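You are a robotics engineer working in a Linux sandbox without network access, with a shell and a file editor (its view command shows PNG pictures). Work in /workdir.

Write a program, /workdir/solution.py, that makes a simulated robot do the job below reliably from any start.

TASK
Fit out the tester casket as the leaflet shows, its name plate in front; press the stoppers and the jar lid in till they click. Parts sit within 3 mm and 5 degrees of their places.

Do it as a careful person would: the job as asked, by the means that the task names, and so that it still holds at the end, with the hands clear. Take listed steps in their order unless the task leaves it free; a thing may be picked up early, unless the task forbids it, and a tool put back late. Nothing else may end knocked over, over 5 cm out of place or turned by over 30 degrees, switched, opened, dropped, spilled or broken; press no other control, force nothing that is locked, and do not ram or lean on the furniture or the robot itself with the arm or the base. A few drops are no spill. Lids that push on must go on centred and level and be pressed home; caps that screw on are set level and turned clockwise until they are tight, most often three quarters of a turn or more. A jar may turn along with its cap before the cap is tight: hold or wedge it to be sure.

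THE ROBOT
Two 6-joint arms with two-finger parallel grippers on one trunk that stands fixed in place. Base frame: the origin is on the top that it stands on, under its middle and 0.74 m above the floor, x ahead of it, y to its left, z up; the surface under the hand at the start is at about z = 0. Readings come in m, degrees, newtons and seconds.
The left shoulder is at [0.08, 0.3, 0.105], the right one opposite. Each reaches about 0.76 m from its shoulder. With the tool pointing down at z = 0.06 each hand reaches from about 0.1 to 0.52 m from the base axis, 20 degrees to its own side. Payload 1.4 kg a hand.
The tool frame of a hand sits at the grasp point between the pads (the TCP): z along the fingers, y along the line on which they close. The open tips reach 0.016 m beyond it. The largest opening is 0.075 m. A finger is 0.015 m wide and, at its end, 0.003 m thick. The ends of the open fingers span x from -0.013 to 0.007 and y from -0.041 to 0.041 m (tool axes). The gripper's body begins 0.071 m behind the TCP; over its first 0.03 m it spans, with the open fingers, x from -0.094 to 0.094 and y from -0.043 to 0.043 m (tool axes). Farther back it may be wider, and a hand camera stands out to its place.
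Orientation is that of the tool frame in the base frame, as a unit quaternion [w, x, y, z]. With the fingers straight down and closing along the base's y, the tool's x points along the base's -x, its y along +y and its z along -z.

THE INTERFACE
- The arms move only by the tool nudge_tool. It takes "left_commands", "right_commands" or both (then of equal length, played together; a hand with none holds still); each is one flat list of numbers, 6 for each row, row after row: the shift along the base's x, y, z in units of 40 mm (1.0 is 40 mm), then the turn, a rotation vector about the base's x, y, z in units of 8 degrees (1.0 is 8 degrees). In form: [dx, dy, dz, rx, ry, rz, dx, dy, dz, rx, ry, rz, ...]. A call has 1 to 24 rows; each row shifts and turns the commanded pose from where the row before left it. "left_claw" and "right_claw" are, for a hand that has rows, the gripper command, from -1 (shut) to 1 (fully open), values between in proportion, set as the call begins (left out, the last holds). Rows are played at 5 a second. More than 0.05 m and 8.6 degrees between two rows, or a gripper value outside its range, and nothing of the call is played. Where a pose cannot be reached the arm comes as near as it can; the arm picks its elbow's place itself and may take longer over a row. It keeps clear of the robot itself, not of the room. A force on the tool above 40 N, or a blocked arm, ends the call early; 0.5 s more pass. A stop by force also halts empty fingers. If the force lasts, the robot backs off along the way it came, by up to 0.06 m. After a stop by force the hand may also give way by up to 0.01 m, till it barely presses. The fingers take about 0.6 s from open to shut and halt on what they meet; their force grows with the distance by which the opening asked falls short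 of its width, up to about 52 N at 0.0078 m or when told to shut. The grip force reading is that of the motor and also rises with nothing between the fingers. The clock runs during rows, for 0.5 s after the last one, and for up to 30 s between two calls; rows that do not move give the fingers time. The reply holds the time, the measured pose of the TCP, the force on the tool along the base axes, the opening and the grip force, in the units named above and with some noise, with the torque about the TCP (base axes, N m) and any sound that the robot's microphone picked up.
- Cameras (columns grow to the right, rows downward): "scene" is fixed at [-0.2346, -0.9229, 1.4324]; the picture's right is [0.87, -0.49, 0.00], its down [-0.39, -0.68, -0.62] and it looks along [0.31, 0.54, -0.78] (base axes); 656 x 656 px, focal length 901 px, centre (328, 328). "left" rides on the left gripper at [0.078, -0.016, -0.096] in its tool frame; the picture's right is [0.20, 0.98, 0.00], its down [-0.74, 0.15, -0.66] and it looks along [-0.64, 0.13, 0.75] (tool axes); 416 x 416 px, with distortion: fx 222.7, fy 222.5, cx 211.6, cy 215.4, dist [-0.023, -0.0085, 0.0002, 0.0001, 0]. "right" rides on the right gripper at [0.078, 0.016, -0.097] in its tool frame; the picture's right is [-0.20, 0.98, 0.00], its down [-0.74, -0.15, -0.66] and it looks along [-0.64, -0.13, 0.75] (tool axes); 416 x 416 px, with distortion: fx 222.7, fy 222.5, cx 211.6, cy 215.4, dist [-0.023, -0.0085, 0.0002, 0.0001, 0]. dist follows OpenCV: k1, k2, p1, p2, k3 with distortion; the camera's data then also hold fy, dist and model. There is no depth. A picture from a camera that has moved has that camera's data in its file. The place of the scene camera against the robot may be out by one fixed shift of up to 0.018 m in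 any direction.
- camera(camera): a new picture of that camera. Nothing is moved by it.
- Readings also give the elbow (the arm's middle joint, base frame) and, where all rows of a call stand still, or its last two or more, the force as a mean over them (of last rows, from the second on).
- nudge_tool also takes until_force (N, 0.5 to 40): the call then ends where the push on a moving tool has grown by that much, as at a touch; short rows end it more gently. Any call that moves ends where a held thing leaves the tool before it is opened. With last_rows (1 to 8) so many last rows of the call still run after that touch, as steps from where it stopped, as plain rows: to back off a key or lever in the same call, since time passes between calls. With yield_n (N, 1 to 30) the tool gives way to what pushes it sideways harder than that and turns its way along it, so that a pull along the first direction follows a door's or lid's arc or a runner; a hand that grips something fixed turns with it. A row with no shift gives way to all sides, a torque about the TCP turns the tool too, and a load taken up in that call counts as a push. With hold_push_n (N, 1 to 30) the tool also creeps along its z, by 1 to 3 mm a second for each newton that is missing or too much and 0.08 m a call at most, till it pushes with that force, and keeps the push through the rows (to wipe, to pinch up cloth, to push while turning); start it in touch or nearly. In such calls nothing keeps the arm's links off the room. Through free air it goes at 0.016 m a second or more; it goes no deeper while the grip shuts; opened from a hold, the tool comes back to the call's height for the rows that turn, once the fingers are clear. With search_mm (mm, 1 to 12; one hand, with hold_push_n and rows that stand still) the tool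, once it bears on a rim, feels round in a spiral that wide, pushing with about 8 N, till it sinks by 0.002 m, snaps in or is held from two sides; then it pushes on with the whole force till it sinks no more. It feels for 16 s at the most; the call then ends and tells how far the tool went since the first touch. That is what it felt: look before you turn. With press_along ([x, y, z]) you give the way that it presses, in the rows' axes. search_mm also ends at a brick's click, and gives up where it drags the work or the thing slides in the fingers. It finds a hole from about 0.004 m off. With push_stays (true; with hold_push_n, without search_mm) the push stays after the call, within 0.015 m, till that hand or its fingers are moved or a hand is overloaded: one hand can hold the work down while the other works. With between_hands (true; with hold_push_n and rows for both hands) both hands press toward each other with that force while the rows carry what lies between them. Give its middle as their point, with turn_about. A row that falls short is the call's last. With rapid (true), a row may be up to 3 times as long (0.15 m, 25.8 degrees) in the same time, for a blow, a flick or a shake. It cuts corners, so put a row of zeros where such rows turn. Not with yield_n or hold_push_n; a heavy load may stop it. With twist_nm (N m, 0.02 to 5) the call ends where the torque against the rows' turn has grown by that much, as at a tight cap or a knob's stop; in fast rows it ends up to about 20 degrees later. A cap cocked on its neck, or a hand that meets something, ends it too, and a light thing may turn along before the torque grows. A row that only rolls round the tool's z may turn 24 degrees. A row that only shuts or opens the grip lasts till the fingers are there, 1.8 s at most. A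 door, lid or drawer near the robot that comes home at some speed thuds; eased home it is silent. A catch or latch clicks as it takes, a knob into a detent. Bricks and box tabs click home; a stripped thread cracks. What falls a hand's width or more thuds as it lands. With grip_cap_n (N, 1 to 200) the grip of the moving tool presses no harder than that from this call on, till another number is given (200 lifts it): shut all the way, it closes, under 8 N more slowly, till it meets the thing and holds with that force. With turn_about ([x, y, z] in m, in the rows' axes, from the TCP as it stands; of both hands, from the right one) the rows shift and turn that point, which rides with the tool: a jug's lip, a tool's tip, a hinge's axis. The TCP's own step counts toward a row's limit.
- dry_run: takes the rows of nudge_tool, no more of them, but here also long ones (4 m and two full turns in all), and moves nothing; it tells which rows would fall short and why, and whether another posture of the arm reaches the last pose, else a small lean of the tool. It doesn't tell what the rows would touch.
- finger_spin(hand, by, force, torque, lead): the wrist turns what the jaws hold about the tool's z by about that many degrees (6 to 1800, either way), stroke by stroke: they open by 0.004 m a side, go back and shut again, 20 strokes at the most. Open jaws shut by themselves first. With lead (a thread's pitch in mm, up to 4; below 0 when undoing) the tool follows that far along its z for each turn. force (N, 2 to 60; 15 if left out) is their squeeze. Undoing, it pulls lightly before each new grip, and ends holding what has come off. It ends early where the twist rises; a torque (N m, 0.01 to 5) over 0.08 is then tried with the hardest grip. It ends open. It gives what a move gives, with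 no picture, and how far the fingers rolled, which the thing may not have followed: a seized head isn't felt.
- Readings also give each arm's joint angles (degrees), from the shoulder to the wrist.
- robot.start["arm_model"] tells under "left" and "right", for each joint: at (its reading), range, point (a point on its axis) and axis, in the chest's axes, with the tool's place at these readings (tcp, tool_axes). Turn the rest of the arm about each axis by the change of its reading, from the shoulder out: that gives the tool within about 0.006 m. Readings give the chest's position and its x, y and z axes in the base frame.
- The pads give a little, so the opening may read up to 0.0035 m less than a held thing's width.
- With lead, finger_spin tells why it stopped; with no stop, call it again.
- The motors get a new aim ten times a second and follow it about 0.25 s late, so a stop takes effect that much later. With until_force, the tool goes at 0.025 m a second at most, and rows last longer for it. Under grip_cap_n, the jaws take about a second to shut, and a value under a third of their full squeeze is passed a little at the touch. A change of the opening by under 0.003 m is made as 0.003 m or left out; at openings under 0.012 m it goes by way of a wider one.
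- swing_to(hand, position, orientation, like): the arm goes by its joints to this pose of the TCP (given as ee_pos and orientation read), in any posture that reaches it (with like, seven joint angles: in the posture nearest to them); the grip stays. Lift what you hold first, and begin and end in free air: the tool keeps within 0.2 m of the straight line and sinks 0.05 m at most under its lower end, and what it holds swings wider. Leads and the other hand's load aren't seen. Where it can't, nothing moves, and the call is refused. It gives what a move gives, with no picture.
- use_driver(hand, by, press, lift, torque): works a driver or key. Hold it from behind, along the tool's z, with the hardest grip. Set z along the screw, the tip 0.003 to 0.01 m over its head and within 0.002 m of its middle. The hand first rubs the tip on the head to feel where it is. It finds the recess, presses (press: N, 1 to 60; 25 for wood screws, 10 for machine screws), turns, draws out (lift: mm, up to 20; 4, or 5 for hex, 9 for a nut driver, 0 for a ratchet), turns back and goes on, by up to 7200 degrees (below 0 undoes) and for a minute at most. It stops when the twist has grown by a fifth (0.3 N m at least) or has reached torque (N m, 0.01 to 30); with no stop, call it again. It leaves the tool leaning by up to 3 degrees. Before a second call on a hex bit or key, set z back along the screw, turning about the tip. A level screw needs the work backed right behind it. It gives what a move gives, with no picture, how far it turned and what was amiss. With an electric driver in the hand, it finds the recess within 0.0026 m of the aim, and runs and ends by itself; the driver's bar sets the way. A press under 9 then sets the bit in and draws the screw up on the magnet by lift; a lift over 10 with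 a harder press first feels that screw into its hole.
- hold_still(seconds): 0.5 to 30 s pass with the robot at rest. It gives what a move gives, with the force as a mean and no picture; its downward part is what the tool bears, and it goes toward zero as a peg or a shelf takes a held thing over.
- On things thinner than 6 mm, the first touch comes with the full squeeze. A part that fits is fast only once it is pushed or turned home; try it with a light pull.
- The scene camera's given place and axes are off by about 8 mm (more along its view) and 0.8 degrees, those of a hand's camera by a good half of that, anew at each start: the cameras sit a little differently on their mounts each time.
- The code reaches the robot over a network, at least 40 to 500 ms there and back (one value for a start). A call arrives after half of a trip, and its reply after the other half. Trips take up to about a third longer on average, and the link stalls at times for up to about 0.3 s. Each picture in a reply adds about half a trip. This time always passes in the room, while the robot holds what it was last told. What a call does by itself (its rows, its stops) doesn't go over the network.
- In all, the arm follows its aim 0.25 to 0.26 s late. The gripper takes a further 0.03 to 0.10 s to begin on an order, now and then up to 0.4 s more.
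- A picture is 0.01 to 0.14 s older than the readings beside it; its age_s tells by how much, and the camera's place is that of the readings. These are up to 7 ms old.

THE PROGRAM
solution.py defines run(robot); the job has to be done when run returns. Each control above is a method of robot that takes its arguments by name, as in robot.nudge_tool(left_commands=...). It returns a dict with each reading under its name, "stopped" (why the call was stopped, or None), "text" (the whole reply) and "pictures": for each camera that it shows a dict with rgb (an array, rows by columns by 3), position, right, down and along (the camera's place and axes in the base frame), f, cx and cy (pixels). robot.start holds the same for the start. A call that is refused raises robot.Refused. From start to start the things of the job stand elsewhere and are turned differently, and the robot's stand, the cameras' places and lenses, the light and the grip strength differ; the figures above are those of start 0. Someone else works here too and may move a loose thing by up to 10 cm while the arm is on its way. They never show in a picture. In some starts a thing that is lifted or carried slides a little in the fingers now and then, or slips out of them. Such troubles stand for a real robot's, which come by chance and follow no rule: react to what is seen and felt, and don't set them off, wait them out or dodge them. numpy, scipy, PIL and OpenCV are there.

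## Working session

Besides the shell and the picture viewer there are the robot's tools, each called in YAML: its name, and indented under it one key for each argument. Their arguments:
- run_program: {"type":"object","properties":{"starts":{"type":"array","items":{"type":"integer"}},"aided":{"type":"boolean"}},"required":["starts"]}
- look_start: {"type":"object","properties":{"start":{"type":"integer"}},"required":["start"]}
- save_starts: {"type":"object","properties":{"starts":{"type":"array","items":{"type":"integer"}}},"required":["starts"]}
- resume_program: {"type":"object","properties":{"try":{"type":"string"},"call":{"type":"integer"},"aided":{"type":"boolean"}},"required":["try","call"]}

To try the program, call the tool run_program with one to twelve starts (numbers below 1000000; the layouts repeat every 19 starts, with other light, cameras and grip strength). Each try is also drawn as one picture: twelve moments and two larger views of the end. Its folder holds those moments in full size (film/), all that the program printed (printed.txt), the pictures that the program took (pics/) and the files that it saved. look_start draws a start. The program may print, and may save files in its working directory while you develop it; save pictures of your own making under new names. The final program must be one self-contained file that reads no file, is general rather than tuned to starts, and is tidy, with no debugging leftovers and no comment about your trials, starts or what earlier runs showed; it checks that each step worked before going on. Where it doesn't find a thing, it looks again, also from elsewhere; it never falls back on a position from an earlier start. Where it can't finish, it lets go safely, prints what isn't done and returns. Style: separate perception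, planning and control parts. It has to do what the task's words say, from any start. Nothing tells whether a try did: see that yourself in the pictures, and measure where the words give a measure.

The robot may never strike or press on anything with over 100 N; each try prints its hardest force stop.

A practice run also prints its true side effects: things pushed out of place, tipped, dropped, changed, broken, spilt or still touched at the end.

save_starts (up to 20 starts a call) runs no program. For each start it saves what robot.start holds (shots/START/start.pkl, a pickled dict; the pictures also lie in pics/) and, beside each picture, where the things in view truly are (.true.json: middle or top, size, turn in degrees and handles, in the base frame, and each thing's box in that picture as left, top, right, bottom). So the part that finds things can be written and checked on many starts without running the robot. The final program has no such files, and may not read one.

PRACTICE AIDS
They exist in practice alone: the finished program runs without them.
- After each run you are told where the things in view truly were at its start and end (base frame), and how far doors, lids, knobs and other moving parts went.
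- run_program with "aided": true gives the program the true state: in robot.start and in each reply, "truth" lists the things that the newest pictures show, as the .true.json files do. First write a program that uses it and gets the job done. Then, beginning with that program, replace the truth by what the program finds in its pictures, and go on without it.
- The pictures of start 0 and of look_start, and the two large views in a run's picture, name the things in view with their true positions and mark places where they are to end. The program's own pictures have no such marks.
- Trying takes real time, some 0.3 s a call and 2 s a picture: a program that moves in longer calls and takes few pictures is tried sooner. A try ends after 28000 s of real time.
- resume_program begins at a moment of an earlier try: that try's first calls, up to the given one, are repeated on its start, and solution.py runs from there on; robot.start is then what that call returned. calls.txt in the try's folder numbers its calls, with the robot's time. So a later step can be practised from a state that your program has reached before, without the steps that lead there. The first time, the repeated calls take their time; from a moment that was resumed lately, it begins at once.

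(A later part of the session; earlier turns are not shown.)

```bash
cd /workdir && wc -l src/*.py dev/*.py && cat build.py && cat src/a_base.py
```

```text
   194 src/a_base.py
   161 src/b_shapes.py
   176 src/c_vision.py
   124 src/d_calib.py
    68 src/e_bench.py
   226 src/f_find.py
   132 src/g_plan.py
   186 src/h_grasp.py
   145 src/m_arm.py
    25 dev/b1.py
    28 dev/b2.py
    13 dev/b3.py
    13 dev/b4.py
    11 dev/b5.py
     3 dev/b6.py
    23 dev/b7.py
     5 dev/b8.py
     6 dev/b9.py
    20 dev/c1.py
    48 dev/ctl.py
    36 dev/dv.py
    92 dev/ex.py
    53 dev/kin.py
    40 dev/rec.py
    12 dev/replay.py
    17 dev/s1.py
    21 dev/s10.py
    13 dev/s11.py
    23 dev/s2.py
    13 dev/s3.py
    13 dev/s4.py
     8 dev/s5.py
    11 dev/s6.py
    15 dev/s7.py
    11 dev/s8.py
    23 dev/s9.py
    13 dev/sv.py
    30 dev/t1.py
    15 dev/t2.py
    32 dev/t3.py
    29 dev/t4.py
    22 dev/t5.py
    22 dev/t6.py
    13 dev/t7.py
    24 dev/u1.py
    29 dev/u2.py
    15 dev/u3.py
   109 dev/vis.py
  2361 total
import glob,sys
txt='\n\n'.join(open(f).read().rstrip()+'\n' for f in sorted(glob.glob('/workdir/src/*.py')))
open('/workdir/core.py','w').write(txt)
if 'final' in sys.argv: open('/workdir/solution.py','w').write(txt)
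"""Fit out the tester casket as its leaflet shows, name plate towards the robot.

The file has four parts:
  geometry    frames, the arm's kinematics and the sizes of the parts
  perception  pictures, edge models, the calibration of the arms, finding the parts
  planning    clearances, grasps, places and paths
  control     moving the arms, and the steps of the job
Lengths are in metres and angles in degrees, but for twists, which hold radians.
"""
import contextlib
import itertools
from dataclasses import dataclass, field

import cv2
import numpy as np
from scipy import ndimage
from scipy.sparse.csgraph import dijkstra
from scipy.spatial.transform import Rotation

# ======================================================================================
# Geometry
# ======================================================================================

MM = 0.001
DEG = np.pi / 180
UP = np.array([0.0, 0.0, 1.0])
SIDES = {"left": 1, "right": -1}
ARM_BASES = {side: np.array([0.06, 0.3 * sign, 0.105]) for side, sign in SIDES.items()}


def note(*items):  # DEV
    pass  # DEV


def unit(v):
    return v / (np.linalg.norm(v, axis=-1, keepdims=True) + 1e-12)


def wrap(angle, period=360.0):
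    return (angle + period / 2) % period - period / 2


def heading(v):
    return np.arctan2(v[..., 1], v[..., 0]) / DEG


def shift(*offset):
    """The frame of a pure shift, from three numbers or from an array of vectors."""
    offset = np.asarray(offset[0] if len(offset) == 1 else offset, float)
    frame = np.zeros(offset.shape[:-1] + (4, 4)) + np.eye(4)
    frame[..., :3, 3] = offset
    return frame


def at(x, y, z):
    """The frame of a shift in mm."""
    return shift(x * MM, y * MM, z * MM)


def upwards(height):
    return shift(0, 0, height)


def turn(axis, angle):
    """The frame of a turn about 'x', 'y' or 'z'; the angle may be an array."""
    angle = np.asarray(angle, float) * DEG
    i, j = {"x": (1, 2), "y": (2, 0), "z": (0, 1)}[axis]
    frame = np.zeros(angle.shape + (4, 4)) + np.eye(4)
    frame[..., i, i] = frame[..., j, j] = np.cos(angle)
    frame[..., j, i] = np.sin(angle)
    frame[..., i, j] = -np.sin(angle)
    return frame


def on_table(x, y, yaw=0.0, z=0.0):
    return shift(x, y, z) @ turn("z", yaw)


def invert(frame):
    result = np.zeros_like(frame) + np.eye(4)
    result[..., :3, :3] = np.swapaxes(frame[..., :3, :3], -1, -2)
    result[..., :3, 3] = -np.einsum("...ji,...j->...i", frame[..., :3, :3], frame[..., :3, 3])
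    return result


def apply(frame, points):
    """Points (n by 3, or one) carried by a frame, or by each of an array of frames."""
    points = np.asarray(points, float)
    if points.ndim == 1:
        return frame[..., :3, :3] @ points + frame[..., :3, 3]
    return points @ np.swapaxes(frame[..., :3, :3], -1, -2) + frame[..., None, :3, 3]


def from_twist(twist):
    twist = np.asarray(twist, float)
    frame = shift(twist[..., :3])
    frame[..., :3, :3] = Rotation.from_rotvec(twist[..., 3:]).as_matrix()
    return frame


def to_twist(frame):
    return np.concatenate([frame[..., :3, 3], Rotation.from_matrix(frame[..., :3, :3]).as_rotvec()], -1)


def about(point, motion):
    """The motion with its turn centred on the point."""
    return shift(point) @ motion @ shift(-np.asarray(point))


def between(start, end, count):
    """Frames along the straight way from start (left out) to end."""
    step = to_twist(invert(start) @ end)
    return start @ from_twist(np.linspace(0, 1, count + 1)[1:, None] * step)


def tilt_of(frame):
    return np.arccos(np.clip(frame[..., 2, 2], -1, 1)) / DEG


def spread(x, y, z, rx, ry, rz):
    """The covariance of a twist from its standard deviations in mm and degrees."""
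    return np.diag(np.array([x * MM, y * MM, z * MM, rx * DEG, ry * DEG, rz * DEG]) ** 2)


def carried(covariance, frame):
    """The covariance of a twist about this frame, for a twist about the frame that it is given in."""
    adjoint = np.kron(np.eye(2), frame[:3, :3])
    adjoint[:3, 3:] = np.cross(frame[:3, 3], frame[:3, :3].T).T
    return adjoint @ covariance @ adjoint.T


FINGERS_DOWN = turn("y", 180)


class Linkage:
    """Kinematics of one arm. Joints: swing, shoulder, elbow, pitch, side, roll."""

    FOOT, UPPER, FORE, WRIST = 0.02, 0.264, np.hypot(0.245, 0.06), 0.074
    CRANK = np.arctan2(0.06, 0.245) / DEG
    HAND = np.array([0.044, 0.0, 0.1663])
    LOW = np.array([-148.0, -88.0, 2.0, -88.0, -88.0, -118.0])
    HIGH = np.array([148.0, 118.0, 175.0, 88.0, 88.0, 118.0])

    def __init__(self, base):
        self.base = np.asarray(base, float)

    def links(self, q):
        """The frames of the shoulder, the elbow, the wrist and the hand's root."""
        swing, shoulder, elbow, pitch, side, roll = np.moveaxis(np.asarray(q, float), -1, 0)
        upper = shift(self.base) @ turn("z", swing) @ shift(self.FOOT, 0, 0) @ turn("y", shoulder)
        fore = upper @ shift(0, 0, self.UPPER) @ turn("y", elbow - self.CRANK)
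        wrist = fore @ shift(0, 0, self.FORE) @ turn("y", pitch + self.CRANK - 180)
        hand = wrist @ shift(0, 0, -self.WRIST) @ turn("x", side) @ turn("z", roll) @ FINGERS_DOWN
        return upper, fore, wrist, hand

    def forward(self, q):
        return self.links(q)[3] @ shift(self.HAND)

    def inverse(self, tool):
        """Joint angles for tool poses; a pose out of reach gives an elbow beyond its range."""
        root = apply(tool, -self.HAND) - self.base
        swing = heading(root)
        rest = turn("z", -swing) @ tool @ FINGERS_DOWN
        pitch = np.arctan2(rest[..., 0, 2], rest[..., 2, 2])
        side = -np.arcsin(np.clip(rest[..., 1, 2], -1, 1))
        roll = np.arctan2(rest[..., 1, 0], rest[..., 1, 1])
        out = np.hypot(root[..., 0], root[..., 1]) - self.FOOT + self.WRIST * np.sin(pitch)
        up = root[..., 2] + self.WRIST * np.cos(pitch)
        cosine = (out**2 + up**2 - self.UPPER**2 - self.FORE**2) / (2 * self.UPPER * self.FORE)
        bend = np.arccos(np.clip(cosine, -1, 1))
        lean = np.arctan2(out, up) - np.arctan2(self.FORE * np.sin(bend), self.UPPER + self.FORE * np.cos(bend))
        elbow = bend / DEG + self.CRANK
        wrist = 180 + (pitch - lean) / DEG - elbow
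        return np.stack([swing, lean / DEG, np.where(cosine < 1, elbow, -90), wrist, side / DEG, roll / DEG], -1)

    def margin(self, q):
        """Degrees left to the nearest joint end; a nearly straight elbow counts as one."""
        ends = np.minimum(q - self.LOW, self.HIGH - q).min(-1)
        return np.minimum(ends, q[..., 2] - self.CRANK - 12)

    def torques(self, q, force, point):
        """Joint torques from a force on the hand at a point (both in the base frame)."""
        upper, fore, wrist, hand = self.links(q)
        axes = np.stack([upper[..., :3, 1] * 0 + UP, upper[..., :3, 1], fore[..., :3, 1], wrist[..., :3, 1],
                         wrist[..., :3, 0], -hand[..., :3, 2]], -2)
        pivots = np.stack([upper[..., :3, 3] * 0 + self.base] + [f[..., :3, 3] for f in (upper, fore, wrist, hand, hand)], -2)
        return (axes * np.cross(np.asarray(point)[..., None, :] - pivots, force)).sum(-1)

    def weight_torques(self, q):
        upper, fore, wrist, hand = self.links(q)
        torques = self.torques(q, -9.8 * UP, apply(hand, [0.015, 0, 0.04]))
        torques[..., :2] += self.torques(q, -13 * UP, fore[..., :3, 3])[..., :2]
        torques[..., :3] += self.torques(q, -9.8 * UP, wrist[..., :3, 3])[..., :3]
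        return torques
```

```bash
cd /workdir && cat src/b_shapes.py
```

```text
# ======================================================================================
# Geometry: the shapes of the parts and of the hand (sizes in mm)
# ======================================================================================


def stroke(*corners, step=2.5):
    """Edge points (place and direction) along the lines from corner to corner."""
    points = []
    for start, end in zip(np.array(corners[:-1], float), np.array(corners[1:], float)):
        length = np.linalg.norm(end - start)
        trim = min(0.3, 2.0 / length)
        shares = np.linspace(trim, 1 - trim, max(1, int(length / step)))[:, None]
        points.append(np.c_[(start + shares * (end - start)) * MM, np.tile(unit(end - start), (len(shares), 1))])
    return np.vstack(points)


def rectangle(half_x, half_y, z):
    return [(sx * half_x, sy * half_y, z) for sx, sy in ((1, 1), (-1, 1), (-1, -1), (1, -1), (1, 1))]


def box_edges(half_x, half_y, height, step=2.5):
    foot, top = rectangle(half_x, half_y, 0), rectangle(half_x, half_y, height)
    return np.vstack([stroke(*corners, step=step) for corners in [foot, top, *zip(foot[:4], top)]])


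def block(half_x, half_y, bottom, top, x=0.0, y=0.0, rounding=0.0):
    return np.array([x, y, (bottom + top) / 2, half_x, half_y, (top - bottom) / 2, rounding]) * MM


def drum(radius, bottom, top):
    return block(radius, radius, bottom, top, rounding=radius)


def crossed(blocks, eye, points, margin):
    """Whether the sight lines from the eye to the points pass through any of the blocks."""
    rays = 1 / (points - eye + 1e-9)[:, None]
    middle, half = (blocks[:, :3] - eye) * rays, np.abs((blocks[:, 3:6] + margin) * rays)
    enter, leave = (middle - half).max(-1), (middle + half).min(-1)
    return ((enter < leave) & (enter < 1) & (leave > 0)).any(1)


class Shape:
    """A solid that stands on z = 0: blocks that cover it, and the edges that a picture shows of it.

    A turned part has a profile of (radius, z), from the bottom up and over the top inwards;
    creases are the corners of the profile that show as rings even where they are no outline.
    """

    def __init__(self, blocks, lines=np.zeros((0, 6)), profile=(), creases=()):
        self.blocks, self.lines = np.array(blocks), lines
        self.profile, self.creases = np.array(profile, float) * MM, creases
        signs = np.array(list(itertools.product((-1, 1), repeat=3)))
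        self.corners = (self.blocks[:, None, :3] + self.blocks[:, None, 3:6] * signs).reshape(-1, 3)
        self.middle = (self.corners.min(0) + self.corners.max(0)) / 2
        self.radius = np.linalg.norm(self.corners - self.middle, axis=1).max()
        grid = np.array(list(itertools.product(np.linspace(-1, 1, 5), (-1, 0, 1), (-1, 1))))
        skin = (self.blocks[:, None, :3] + self.blocks[:, None, 3:6] * grid).reshape(-1, 3)
        self.skin = skin[self.distance(skin) < 1.5 * MM]

    def distance(self, points):
        """How far points (in the shape's frame) are outside it."""
        beyond = np.abs(points[..., None, :] - self.blocks[:, :3]) - self.blocks[:, 3:6]
        x, y, z = beyond[..., 0] + self.blocks[:, 6], beyond[..., 1] + self.blocks[:, 6], beyond[..., 2]
        flat = np.hypot(np.maximum(x, 0), np.maximum(y, 0)) + np.minimum(np.maximum(x, y), 0) - self.blocks[:, 6]
        return (np.hypot(np.maximum(flat, 0), np.maximum(z, 0)) + np.minimum(np.maximum(flat, z), 0)).min(-1)

    def edges(self, eye):
        """The edge points that can be seen from the eye (in the shape's frame)."""
        edges = np.vstack([self.lines, *self._outline(eye)])
        square = self.blocks[self.blocks[:, 6] < self.blocks[:, 3] / 2]
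        hidden = crossed(square, eye, edges[:, :3], -0.9 * MM)
        if len(self.profile):
            steps = np.array([1.5, 3, 5, 8, 12, 17, 24, 34])[:, None, None] * MM
            probes = edges[:, :3] + steps * unit(eye - edges[:, :3])
            outer = self.profile[:self.profile[:, 1].argmax() + 1]
            radii = np.interp(probes[..., 2], outer[:, 1], outer[:, 0], left=0, right=0)
            hidden |= (np.hypot(probes[..., 0], probes[..., 1]) < radii - 0.25 * MM).any(0)
        return edges[~hidden]

    def _outline(self, eye):
        away, towards = np.hypot(eye[0], eye[1]) + 1e-9, np.arctan2(eye[1], eye[0])

        def facing(index, angles):
            (r0, z0), (r1, z1) = self.profile[index:index + 2]
            return (z1 - z0) * (away * np.cos(angles - towards) - r0) - (r1 - r0) * (eye[2] - z0) > 0

        for index, ((r0, z0), (r1, z1)) in enumerate(zip(self.profile[:-1], self.profile[1:])):
            cosine = (r0 + (r1 - r0) * (eye[2] - z0) / (z1 - z0)) / away if z1 > z0 else 2
            for angle in towards + np.arccos(cosine) * np.array([1, -1]) if abs(cosine) < 1 else ():
                outward = np.array([np.cos(angle), np.sin(angle), 0])
                yield stroke((r0 * outward + z0 * UP) / MM, (r1 * outward + z1 * UP) / MM, step=1.5)
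            if index:
                angles = np.linspace(0, 2 * np.pi, int(r0 / (0.25 * MM)), endpoint=False)
                below, above = facing(index - 1, angles), facing(index, angles)
                angles = angles[below | above if index in self.creases else below != above]
                cos, sin = np.cos(angles), np.sin(angles)
                yield np.c_[r0 * cos, r0 * sin, z0 + 0 * cos, -sin, cos, 0 * cos]


def panel(half_length, slots=()):
    """A divider, with slots in its top edge."""
    stops = [-half_length] + [slot + side * 2.35 for slot in slots for side in (-1, 1)] + [half_length]
    lines = [stroke((-half_length, y, 0), (half_length, y, 0), step=4) for y in (-2, 2)]
    lines += [stroke((x, y, 0), (x, y, 30), step=6) for x in (-half_length, half_length) for y in (-2, 2)]
    lines += [stroke((x0, y, 30), (x1, y, 30)) for x0, x1 in zip(stops[::2], stops[1::2]) for y in (-2, 2)]
    lines += [stroke((x, -2.6, 30), (x, 2.6, 30), step=1) for x in stops]
    return Shape([block(half_length, 2, 0, 30)], np.vstack(lines))


CASKET = Shape([block(93, 51, 0, 11)] + [block(93, 5.5, 0, 41, y=y) for y in (-45.5, 45.5)]
               + [block(5.5, 51, 0, 41, x=x) for x in (-87.5, 87.5)],
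               np.vstack([box_edges(93, 51, 41, step=3.5), stroke(*rectangle(82, 40, 41), step=3.5)]))
LONG_DIVIDER, SHORT_DIVIDER = panel(85.5, (-42, 0, 42)), panel(43.5)
DECANTER = Shape([block(17.5, 17.5, 0, 46, rounding=2), drum(11.5, 46, 49), drum(9.5, 49, 63)],
                 box_edges(16.8, 16.8, 45.5, step=2),
                 [(11.7, 46), (9, 49), (9, 60), (9.6, 61), (9.6, 63), (5.8, 63), (5.5, 58)], creases=(5,))
JAR = Shape([drum(17.5, 0, 56)], profile=[(0, 0), (17.7, 0), (17.7, 55), (15.8, 55), (15.8, 45)], creases=(3,))
FUNNEL = Shape([drum(17.5, 0, 8), drum(14, 8, 16), drum(9, 16, 26), drum(4, 26, 56)],
               profile=[(0, 0), (17.7, 0), (17.7, 3), (4, 27.5), (2.7, 55.7), (0, 55.7)], creases=(4,))
LID = Shape([drum(17.5, 0, 13), drum(6, 13, 27)],
            profile=[(0, 8), (17.6, 8), (17.6, 9), (6, 13), (6, 24.2), (4, 26.2), (0, 26.7)])
STOPPER = Shape([drum(5.5, 0, 11.5), drum(9, 11.5, 26), drum(7, 26, 32), drum(3, 32, 38.5)],
                profile=[(0, 0), (3.9, 0), (5.3, 2), (5.3, 11.4), (8.4, 11.4), (8.4, 25), (6.5, 29.5), (2.3, 34.5),
                         (0.5, 38.5)], creases=(3,))

DIVIDER_RACK = Shape([block(104, 60, 0, 18)], box_edges(104, 60, 18, step=5))
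STOPPER_RACK = Shape([block(126, 19, 0, 20)], box_edges(126, 19, 20, step=5))
LEAFLET = Shape([block(80 - 0.29 * low, 215, low, high, x=80 + 0.29 * low)
                 for low, high in itertools.pairwise((0, 20, 50, 90, 140, 200, 270))],
                stroke((60, 212, 104), (0, 212, 0), (0, -212, 0), (60, -212, 104), step=5))
ARM_FOOT = Shape([block(38, 102, 0, 6), drum(42, 0, 130)])
POLE = Shape([drum(56, 0, 60), drum(30, 60, 200)])

# Room that a hand has to keep out of: round the robot's own parts, and where things may be that are not found yet.
ROUND_FOOT = Shape([block(52, 116, 0, 42, rounding=20), drum(50, 0, 150)])
ROUND_POLE = Shape([drum(58, 0, 60), drum(52, 60, 400)])
ROUND_PARKED_ARM = Shape([drum(70, 0, 480), block(150, 90, 110, 480, x=130)])
OVER_TABLE = Shape([block(450, 700, 0, 66, x=300)])
BEFORE_LEAFLET = Shape([block(200, 420, 0, 400, x=650)])
BACK_WALL = Shape([block(50, 800, 0, 800, x=750)])

# Cuts through a finger: z, the x of its heel, and the y of its inner and outer face less half the opening.
FINGER_CUTS = np.array([(15.5, -3.5, -0.15, 2.4), (-14, -29.8, 0.6, 7.6), (-29, -46, 1.4, 13.9), (-42, -68, 2.2, 19.4),
                        (-51, -98, 2.8, 24.5), (-68, -98, 3.5, 25)])
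FINGER_FRONT = 6.4
FINGER_CORNERS = np.array([[(x, y, z) for x in (heel, FINGER_FRONT) for y in (inner, outer)]
                           for z, heel, inner, outer in FINGER_CUTS])
FINGER_EDGES = np.vstack([stroke(*FINGER_CORNERS[:2, 0], step=2), stroke(*FINGER_CORNERS[:4, 3], step=2)])
FINGER_SKIN = np.vstack([FINGER_CORNERS[0] * MM] + [
    stroke(*(share * FINGER_CORNERS[:, face] + (1 - share) * FINGER_CORNERS[:, face + 2]), step=step)[:, :3]
    for face in (0, 1) for share, step in ((0, 7), (0.35, 12), (0.7, 12), (1, 7))])
HAND_BODY = Shape([block(54, 62, -100, -66, x=-44)])
HAND_BALLS = np.array([(x, y, -84, 19) for x in (-80, -44, -8) for y in (-40, 0, 40)]
                      + [(-44, 0, -115, 32), (-44, 0, -145, 32), (-44, 0, -175, 40), (10, 0, -120, 12),
                         (35, 0, -116, 16), (60, 0, -112, 20)]) * MM


def both_fingers(points, opening):
    """Points (or edge points) of one finger, laid out for both in the tool's frame."""
    points = points + np.eye(points.shape[-1])[1] * opening / 2
    return np.concatenate([points, points * np.tile([1, -1, 1], points.shape[-1] // 3)])
```

```bash
cd /workdir && cat src/c_vision.py src/d_calib.py
```

```text
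# ======================================================================================
# Perception: pictures and edge fitting
# ======================================================================================


class View:
    """One picture with its lens and the camera's pose as far as it is known."""

    DIRECTIONS = 12

    def __init__(self, picture):
        self.rgb = np.asarray(picture["rgb"])
        self.focal = np.array([picture["f"], picture.get("fy", picture["f"])], float)
        self.centre = np.array([picture["cx"], picture["cy"]]) - 0.5
        self.distortion = np.array(picture.get("dist", np.zeros(5)), float)
        self.pose = shift(picture["position"])
        axes = np.c_[picture["right"], picture["down"], picture["along"]]
        self.pose[:3, :3] = Rotation.from_matrix(axes).as_matrix()
        self.smooth = cv2.GaussianBlur(self.rgb.astype(np.float32), (0, 0), 0.55)
        self.dim = 0.15 * float(np.median(self.smooth)) + 5
        self.clear = np.zeros(self.rgb.shape[:2], bool)
        self.clear[3:-3, 3:-3] = True
        self.posture = self.table_colour = self._distances = None

    @property
    def eye(self):
        return self.pose[:3, 3]

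    def project(self, points):
        local = (points - self.eye) @ self.pose[:3, :3]
        depth = np.maximum(local[..., 2], 1e-3)
        x, y = local[..., 0] / depth, local[..., 1] / depth
        k1, k2, p1, p2 = self.distortion[:4]
        r2 = np.minimum(x * x + y * y, 2.5)
        gain = 1 + r2 * (k1 + k2 * r2)
        flat = np.stack([x * gain + 2 * p1 * x * y + p2 * (r2 + 2 * x * x),
                         y * gain + 2 * p2 * x * y + p1 * (r2 + 2 * y * y)], -1)
        return flat * self.focal + self.centre

    def rays(self, pixels):
        lens = np.array([[self.focal[0], 0, self.centre[0]], [0, self.focal[1], self.centre[1]], [0, 0, 1]])
        flat = cv2.undistortPoints(np.array(pixels, float).reshape(-1, 1, 2), lens, self.distortion)[:, 0]
        return np.c_[flat, np.ones(len(flat))] @ self.pose[:3, :3].T

    def at_height(self, pixels, z):
        rays = self.rays(pixels)
        return self.eye + rays * (z - self.eye[2]) / np.minimum(rays[:, 2:], -1e-3)

    def lookup(self, image, pixels):
        """The image's values at the nearest pixels."""
        index = np.clip(np.rint(pixels), 0, len(self.clear) - 1).astype(int)
        return image[index[..., 1], index[..., 0]]

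    def colours(self, pixels):
        grid = pixels.astype(np.float32).reshape(len(pixels), -1, 2)
        values = cv2.remap(self.smooth, grid, None, cv2.INTER_CUBIC, borderMode=cv2.BORDER_REPLICATE)
        return np.maximum(values, 0).reshape(pixels.shape[:-1] + (3,))

    def outline(self, points, margin):
        """The pixels that a convex body covers."""
        mask = np.zeros(self.clear.shape, np.uint8)
        points = points[unit(points - self.eye) @ self.pose[:3, 2] > 0.1]
        if len(points):
            hull = cv2.convexHull(np.rint(self.project(points)).astype(np.int32))
            cv2.polylines(cv2.fillPoly(mask, [hull], 1), [hull], True, 1, 2 * margin + 1)
        return mask > 0

    def cover_hand(self, tool, opening):
        for piece in both_fingers(np.concatenate([FINGER_CORNERS[:-1], FINGER_CORNERS[1:]], 1) * MM, opening):
            self.clear &= ~self.outline(apply(tool, piece), 2)
        self.clear &= ~self.outline(apply(tool, HAND_BODY.corners), 4)
        self.clear[345:] = False

    def edge_distances(self):
        """For each direction, the distance of every pixel from an edge that runs that way."""
        if self._distances is None:
            image = cv2.GaussianBlur(np.log(self.smooth + self.dim), (0, 0), 0.6)
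            gx, gy = cv2.Sobel(image, cv2.CV_32F, 1, 0) / 8, cv2.Sobel(image, cv2.CV_32F, 0, 1) / 8
            even, odd = (gx * gx - gy * gy).mean(2), 2 * (gx * gy).mean(2)
            angle, strength = np.arctan2(odd, even) / 2, np.sqrt(np.hypot(even, odd))
            rows, columns = np.indices(angle.shape, np.float32)
            ridge = strength > 0.03
            for sign in (1, -1):
                ridge &= strength >= cv2.remap(strength, columns + sign * np.cos(angle),
                                               rows + sign * np.sin(angle), cv2.INTER_LINEAR)
            layers = [ridge & (np.cos(2 * (angle - k * np.pi / self.DIRECTIONS)) > 0.8) for k in range(self.DIRECTIONS)]
            self._distances = np.stack([cv2.distanceTransform((~layer).astype(np.uint8), cv2.DIST_L2, 3)
                                        for layer in layers])
        return self._distances


@dataclass
class Fit:
    """A model laid on a picture."""

    pose: np.ndarray
    information: np.ndarray  # what the picture alone tells about a twist of the pose
    support: float  # the share of the visible edge points that lie on an edge
    count: int  # how many edge points were visible
    surprise: float  # how far the pose is from the expected one, in standard deviations


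def edge_pixels(view, edges, poses):
    """Where edge points fall in the picture, and the edges' normals there."""
    pixels = view.project(apply(poses, edges[:, :3]))
    along = unit(view.project(apply(poses, edges[:, :3] + 2e-4 * edges[:, 3:6])) - pixels)
    return pixels, along[..., ::-1] * [-1, 1]


def rough_scores(view, edges, poses, blur):
    """How well each of many poses puts the edges on like-directed edges of the picture."""
    pixels, normals = edge_pixels(view, edges, poses)
    layer = np.rint(heading(normals) / 180 * view.DIRECTIONS).astype(int) % view.DIRECTIONS
    index = np.clip(np.rint(pixels), 0, len(view.clear) - 1).astype(int)
    near = np.exp(-0.5 * (view.edge_distances()[layer, index[..., 1], index[..., 0]] / blur) ** 2)
    return np.where(view.clear[index[..., 1], index[..., 0]], near, 0.35).mean(-1)


def seek_edges(view, pixels, normals, reach):
    """Offsets along the normals to the likeliest edge, and its contrast."""
    steps = np.arange(-reach - 1, reach + 1.01, 0.5)
    line = pixels[:, None] + steps[:, None] * normals[:, None]
    sideways = (normals[:, ::-1] * [1, -1])[:, None]
    profile = view.colours(np.stack([line - sideways, line, line + sideways], 2)).mean(2)
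    change = profile[:, 2:] - profile[:, :-2]
    slope = np.linalg.norm(change, axis=-1)
    contrast = np.linalg.norm(change / (profile[:, 1:-1] + view.dim), axis=-1)[:, 1:-1]
    before, middle, after = slope[:, :-2], slope[:, 1:-1], slope[:, 2:]
    contrast = contrast * ((middle >= before) & (middle > after))
    offsets = steps[2:-2] + 0.25 * (before - after) / np.minimum(before - 2 * middle + after, -1e-6)
    best = np.arange(len(pixels)), (np.sqrt(contrast) * np.exp(-0.5 * (steps[2:-2] / reach) ** 2)).argmax(1)
    return np.clip(offsets[best], -reach - 1, reach + 1), contrast[best]


def refine(view, model, expected, covariance, start=None, reaches=(3, 2, 1.5, 1.5)):
    """Pull a model onto the picture's edges. model(pose) gives its visible edge points."""
    twist = np.zeros(6) if start is None else start.copy()
    stiffness = np.linalg.inv(covariance)
    nudges = np.vstack([np.zeros(6), 1e-5 * np.eye(6)])
    for reach in reaches:
        pose = expected @ from_twist(twist)
        edges = model(pose)
        edges = edges[view.lookup(view.clear, view.project(apply(pose, edges[:, :3])))]
        if len(edges) < 8:
            return Fit(expected, np.zeros((6, 6)), 0.0, len(edges), 0.0)
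        pixels, normals = edge_pixels(view, edges, pose)
        offsets, contrast = seek_edges(view, pixels, normals, reach)
        found = pixels + offsets[:, None] * normals
        trust = np.clip(contrast / 0.08 - 0.4, 0, 1) * min(1.0, 60 / len(edges)) / (reach / 3) ** 2
        for _ in range(3):
            trial = view.project(apply(expected @ from_twist(twist + nudges), edges[:, :3]))
            misses = ((trial - found) * normals).sum(-1)
            slopes = (misses[1:] - misses[0]).T / 1e-5
            weights = trust / (1 + (misses[0] * 2.5 / reach) ** 2) ** 2
            information = slopes.T @ (slopes * weights[:, None])
            twist -= np.linalg.solve(information + stiffness, slopes.T @ (weights * misses[0]) + stiffness @ twist)
    support = np.mean((np.abs(misses[0]) < 0.8) & (contrast > 0.05))
    return Fit(expected @ from_twist(twist), information, support, len(edges), np.sqrt(twist @ stiffness @ twist))


def locate(view, model, expected, covariance, samples=2400, keep=4):
    """Search all round the expected pose, then refine the best few guesses."""
    edges = model(expected)
    if len(edges) < 8:
        return Fit(expected, np.zeros((6, 6)), 0.0, 0, 0.0)
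    edges = edges[np.linspace(0, len(edges) - 1, min(80, len(edges))).astype(int)]
    random, root = np.random.default_rng(0), np.linalg.cholesky(covariance)
    guesses = np.zeros((1, 6))
    for scatter, blur, share in ((1.2, 2.2, 1.0), (0.3, 1.5, 0.5), (0.1, 1.2, 0.25)):
        guesses = np.repeat(guesses, int(samples * share) // len(guesses), 0)
        guesses = guesses + scatter * random.normal(size=guesses.shape)
        scores = rough_scores(view, edges, expected @ from_twist(guesses @ root.T), blur)
        guesses = guesses[np.argsort(0.003 * (guesses**2).sum(1) - scores)[:30]]
    fits = [refine(view, model, expected, covariance, root @ guess) for guess in guesses[:keep]]
    fits.append(refine(view, model, expected, covariance))
    return max(fits, key=lambda fit: fit.support * min(1.0, fit.count / 30) - 0.004 * fit.surprise**2)
# ======================================================================================
# Perception: where the hands and cameras truly are
# ======================================================================================


@dataclass
class Posture:
    """An arm as its motors tell it: the angles, on which side of its play each joint is, and a load's torques."""

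    side: str
    angles: np.ndarray
    play: np.ndarray = 0
    torques: np.ndarray = 0


class Calibration:
    """Least squares over the errors of both arms and the places of landmarks on the table.

    An arm has 30 numbers: for each joint an offset, a sag under load and a play (degrees), a
    twist for its camera's mount, and a twist of the whole arm about the tool's place at rest,
    where the readings are nearly right. A landmark has three: x, y and yaw.
    """

    USUAL = np.r_[np.zeros(6), 0, 0.04, 0.06, 0.5, 1.0, 0.5, -0.16, -0.03, -0.01, -0.01, -0.04, -0.05,
                  np.zeros(10), -1.0 * DEG, 0]
    DOUBT = np.r_[0.8, 0.7, 0.8, 3.5, 1.5, 3.5, 1e-3, 0.04, 0.06, 0.3, 0.6, 1.0, 0.05, 0.03, 0.03, 0.03, 0.04, 0.06,
                  [4 * MM] * 3, [0.45 * DEG] * 3, [2 * MM] * 3, 0.3 * DEG, 0.5 * DEG, 0.2 * DEG]
    JITTER = np.array([0.06, 0.05, 0.05, 0.08, 0.08, 0.1])
    BLOCKS = {"left": np.arange(30), "right": np.arange(30, 60)}

    def __init__(self, linkages, mounts, rests):
        self.linkages, self.mounts, self.rests = linkages, mounts, rests
        self.prior, self.doubt = np.tile(self.USUAL, 2), np.tile(self.DOUBT, 2)
        self.values, self.covariance = self.prior.copy(), np.diag(self.doubt**2)
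        self.sightings = []

    def _errors(self, posture, numbers):
        """True joint angles less the read ones."""
        load = self.linkages[posture.side].weight_torques(posture.angles) + posture.torques
        return numbers[..., :6] + numbers[..., 6:12] * load + numbers[..., 12:18] * posture.play

    def _footing(self, side, numbers):
        linkage, rest = self.linkages[side], self.rests[side]
        bent = linkage.forward(rest + self._errors(Posture(side, rest), numbers))
        return shift(linkage.forward(rest)[:3, 3]) @ from_twist(numbers[..., 24:30]) @ shift(-bent[..., :3, 3])

    def tool(self, posture, numbers=None):
        """The true pose of the tool."""
        numbers = self.values[self.BLOCKS[posture.side]] if numbers is None else numbers
        bent = self.linkages[posture.side].forward(posture.angles + self._errors(posture, numbers))
        return self._footing(posture.side, numbers) @ bent

    def angles(self, side, tool, play=0, torques=0):
        """The joint readings at which the tool truly has this pose."""
        numbers = self.values[self.BLOCKS[side]]
        true = self.linkages[side].inverse(invert(self._footing(side, numbers)) @ tool)
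        return true - self._errors(Posture(side, true - numbers[:6], play, torques), numbers)

    def mount(self, side, numbers=None):
        numbers = self.values[self.BLOCKS[side]] if numbers is None else numbers
        return self.mounts[side] @ from_twist(numbers[..., 18:24])

    def camera(self, posture):
        return self.tool(posture) @ self.mount(posture.side)

    def add_landmark(self, pose):
        """A new landmark near the pose; gives the indices of its numbers."""
        first = len(self.values)
        place, doubt = [pose[0, 3], pose[1, 3], heading(pose[:3, 0])], np.array([0.03, 0.03, 10.0])
        self.prior, self.doubt = np.r_[self.prior, place], np.r_[self.doubt, doubt]
        self.values = np.r_[self.values, place]
        self.covariance = np.pad(self.covariance, (0, 3))
        self.covariance[first:, first:] = np.diag(doubt**2)
        return np.arange(first, first + 3)

    def place(self, landmark):
        return on_table(*self.values[landmark])

    def _predict(self, posture, landmark):
        """A landmark (or, with None, the tool) as seen from the hand's camera, with its slopes."""
        indices = self.BLOCKS[posture.side] if landmark is None else np.r_[self.BLOCKS[posture.side], landmark]
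        numbers = self.values[indices] + np.vstack([np.zeros(len(indices)), 1e-5 * np.eye(len(indices))])
        seen = invert(self.mount(posture.side, numbers))
        if landmark is not None:
            places = shift(np.c_[numbers[:, 30:32], np.zeros(len(numbers))]) @ turn("z", numbers[:, 32])
            seen = seen @ invert(self.tool(posture, numbers)) @ places
        slopes = to_twist(invert(seen[0]) @ seen[1:]).T / 1e-5
        noise = (slopes[:, :6] * self.JITTER**2) @ slopes[:, :6].T + spread(0.15, 0.15, 0.15, 0.03, 0.03, 0.03)
        return seen[0], indices, slopes, noise

    def uncertainty(self, posture, landmark):
        """The covariance of a landmark's twist against the hand's camera."""
        _, indices, slopes, noise = self._predict(posture, landmark)
        return slopes @ self.covariance[np.ix_(indices, indices)] @ slopes.T + noise

    def _terms(self, posture, landmark, seen, information, tolerance=np.inf):
        predicted, indices, slopes, noise = self._predict(posture, landmark)
        weight = information @ np.linalg.inv(np.eye(6) + noise @ information)
        miss = to_twist(invert(predicted) @ seen)
        note("chi", posture.side, miss @ weight @ miss) if tolerance < 30 and miss @ weight @ miss > 15 else 0  # DEV
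        weight = weight / (1 + (miss @ weight @ miss / tolerance) ** 2)
        wanted = slopes @ (self.values - self.prior)[indices] + miss
        return indices, slopes.T @ weight @ slopes, slopes.T @ weight @ wanted

    def observe(self, posture, landmark, seen, information):
        """Take in one sighting, given in the camera's frame."""
        sighting = (posture, landmark, seen, information)
        self.sightings.append((sighting, self._terms(*sighting)))
        self._solve()

    def polish(self):
        """Go over all sightings again with what is known by now; those that fit badly lose their weight."""
        for tolerance in (np.inf, 200, 80, 40, 30, 25):
            self.sightings = [(sighting, self._terms(*sighting, tolerance)) for sighting, _ in self.sightings]
            self._solve()

    def _solve(self):
        information, pull = np.diag(self.doubt**-2.0), np.zeros(len(self.values))
        for _, (indices, matrix, vector) in self.sightings:
            information[np.ix_(indices, indices)] += matrix
            pull[indices] += vector
        scale = np.outer(self.doubt, self.doubt)
        self.covariance = np.linalg.inv(information * scale) * scale
        self.values = self.prior + self.covariance @ pull
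```

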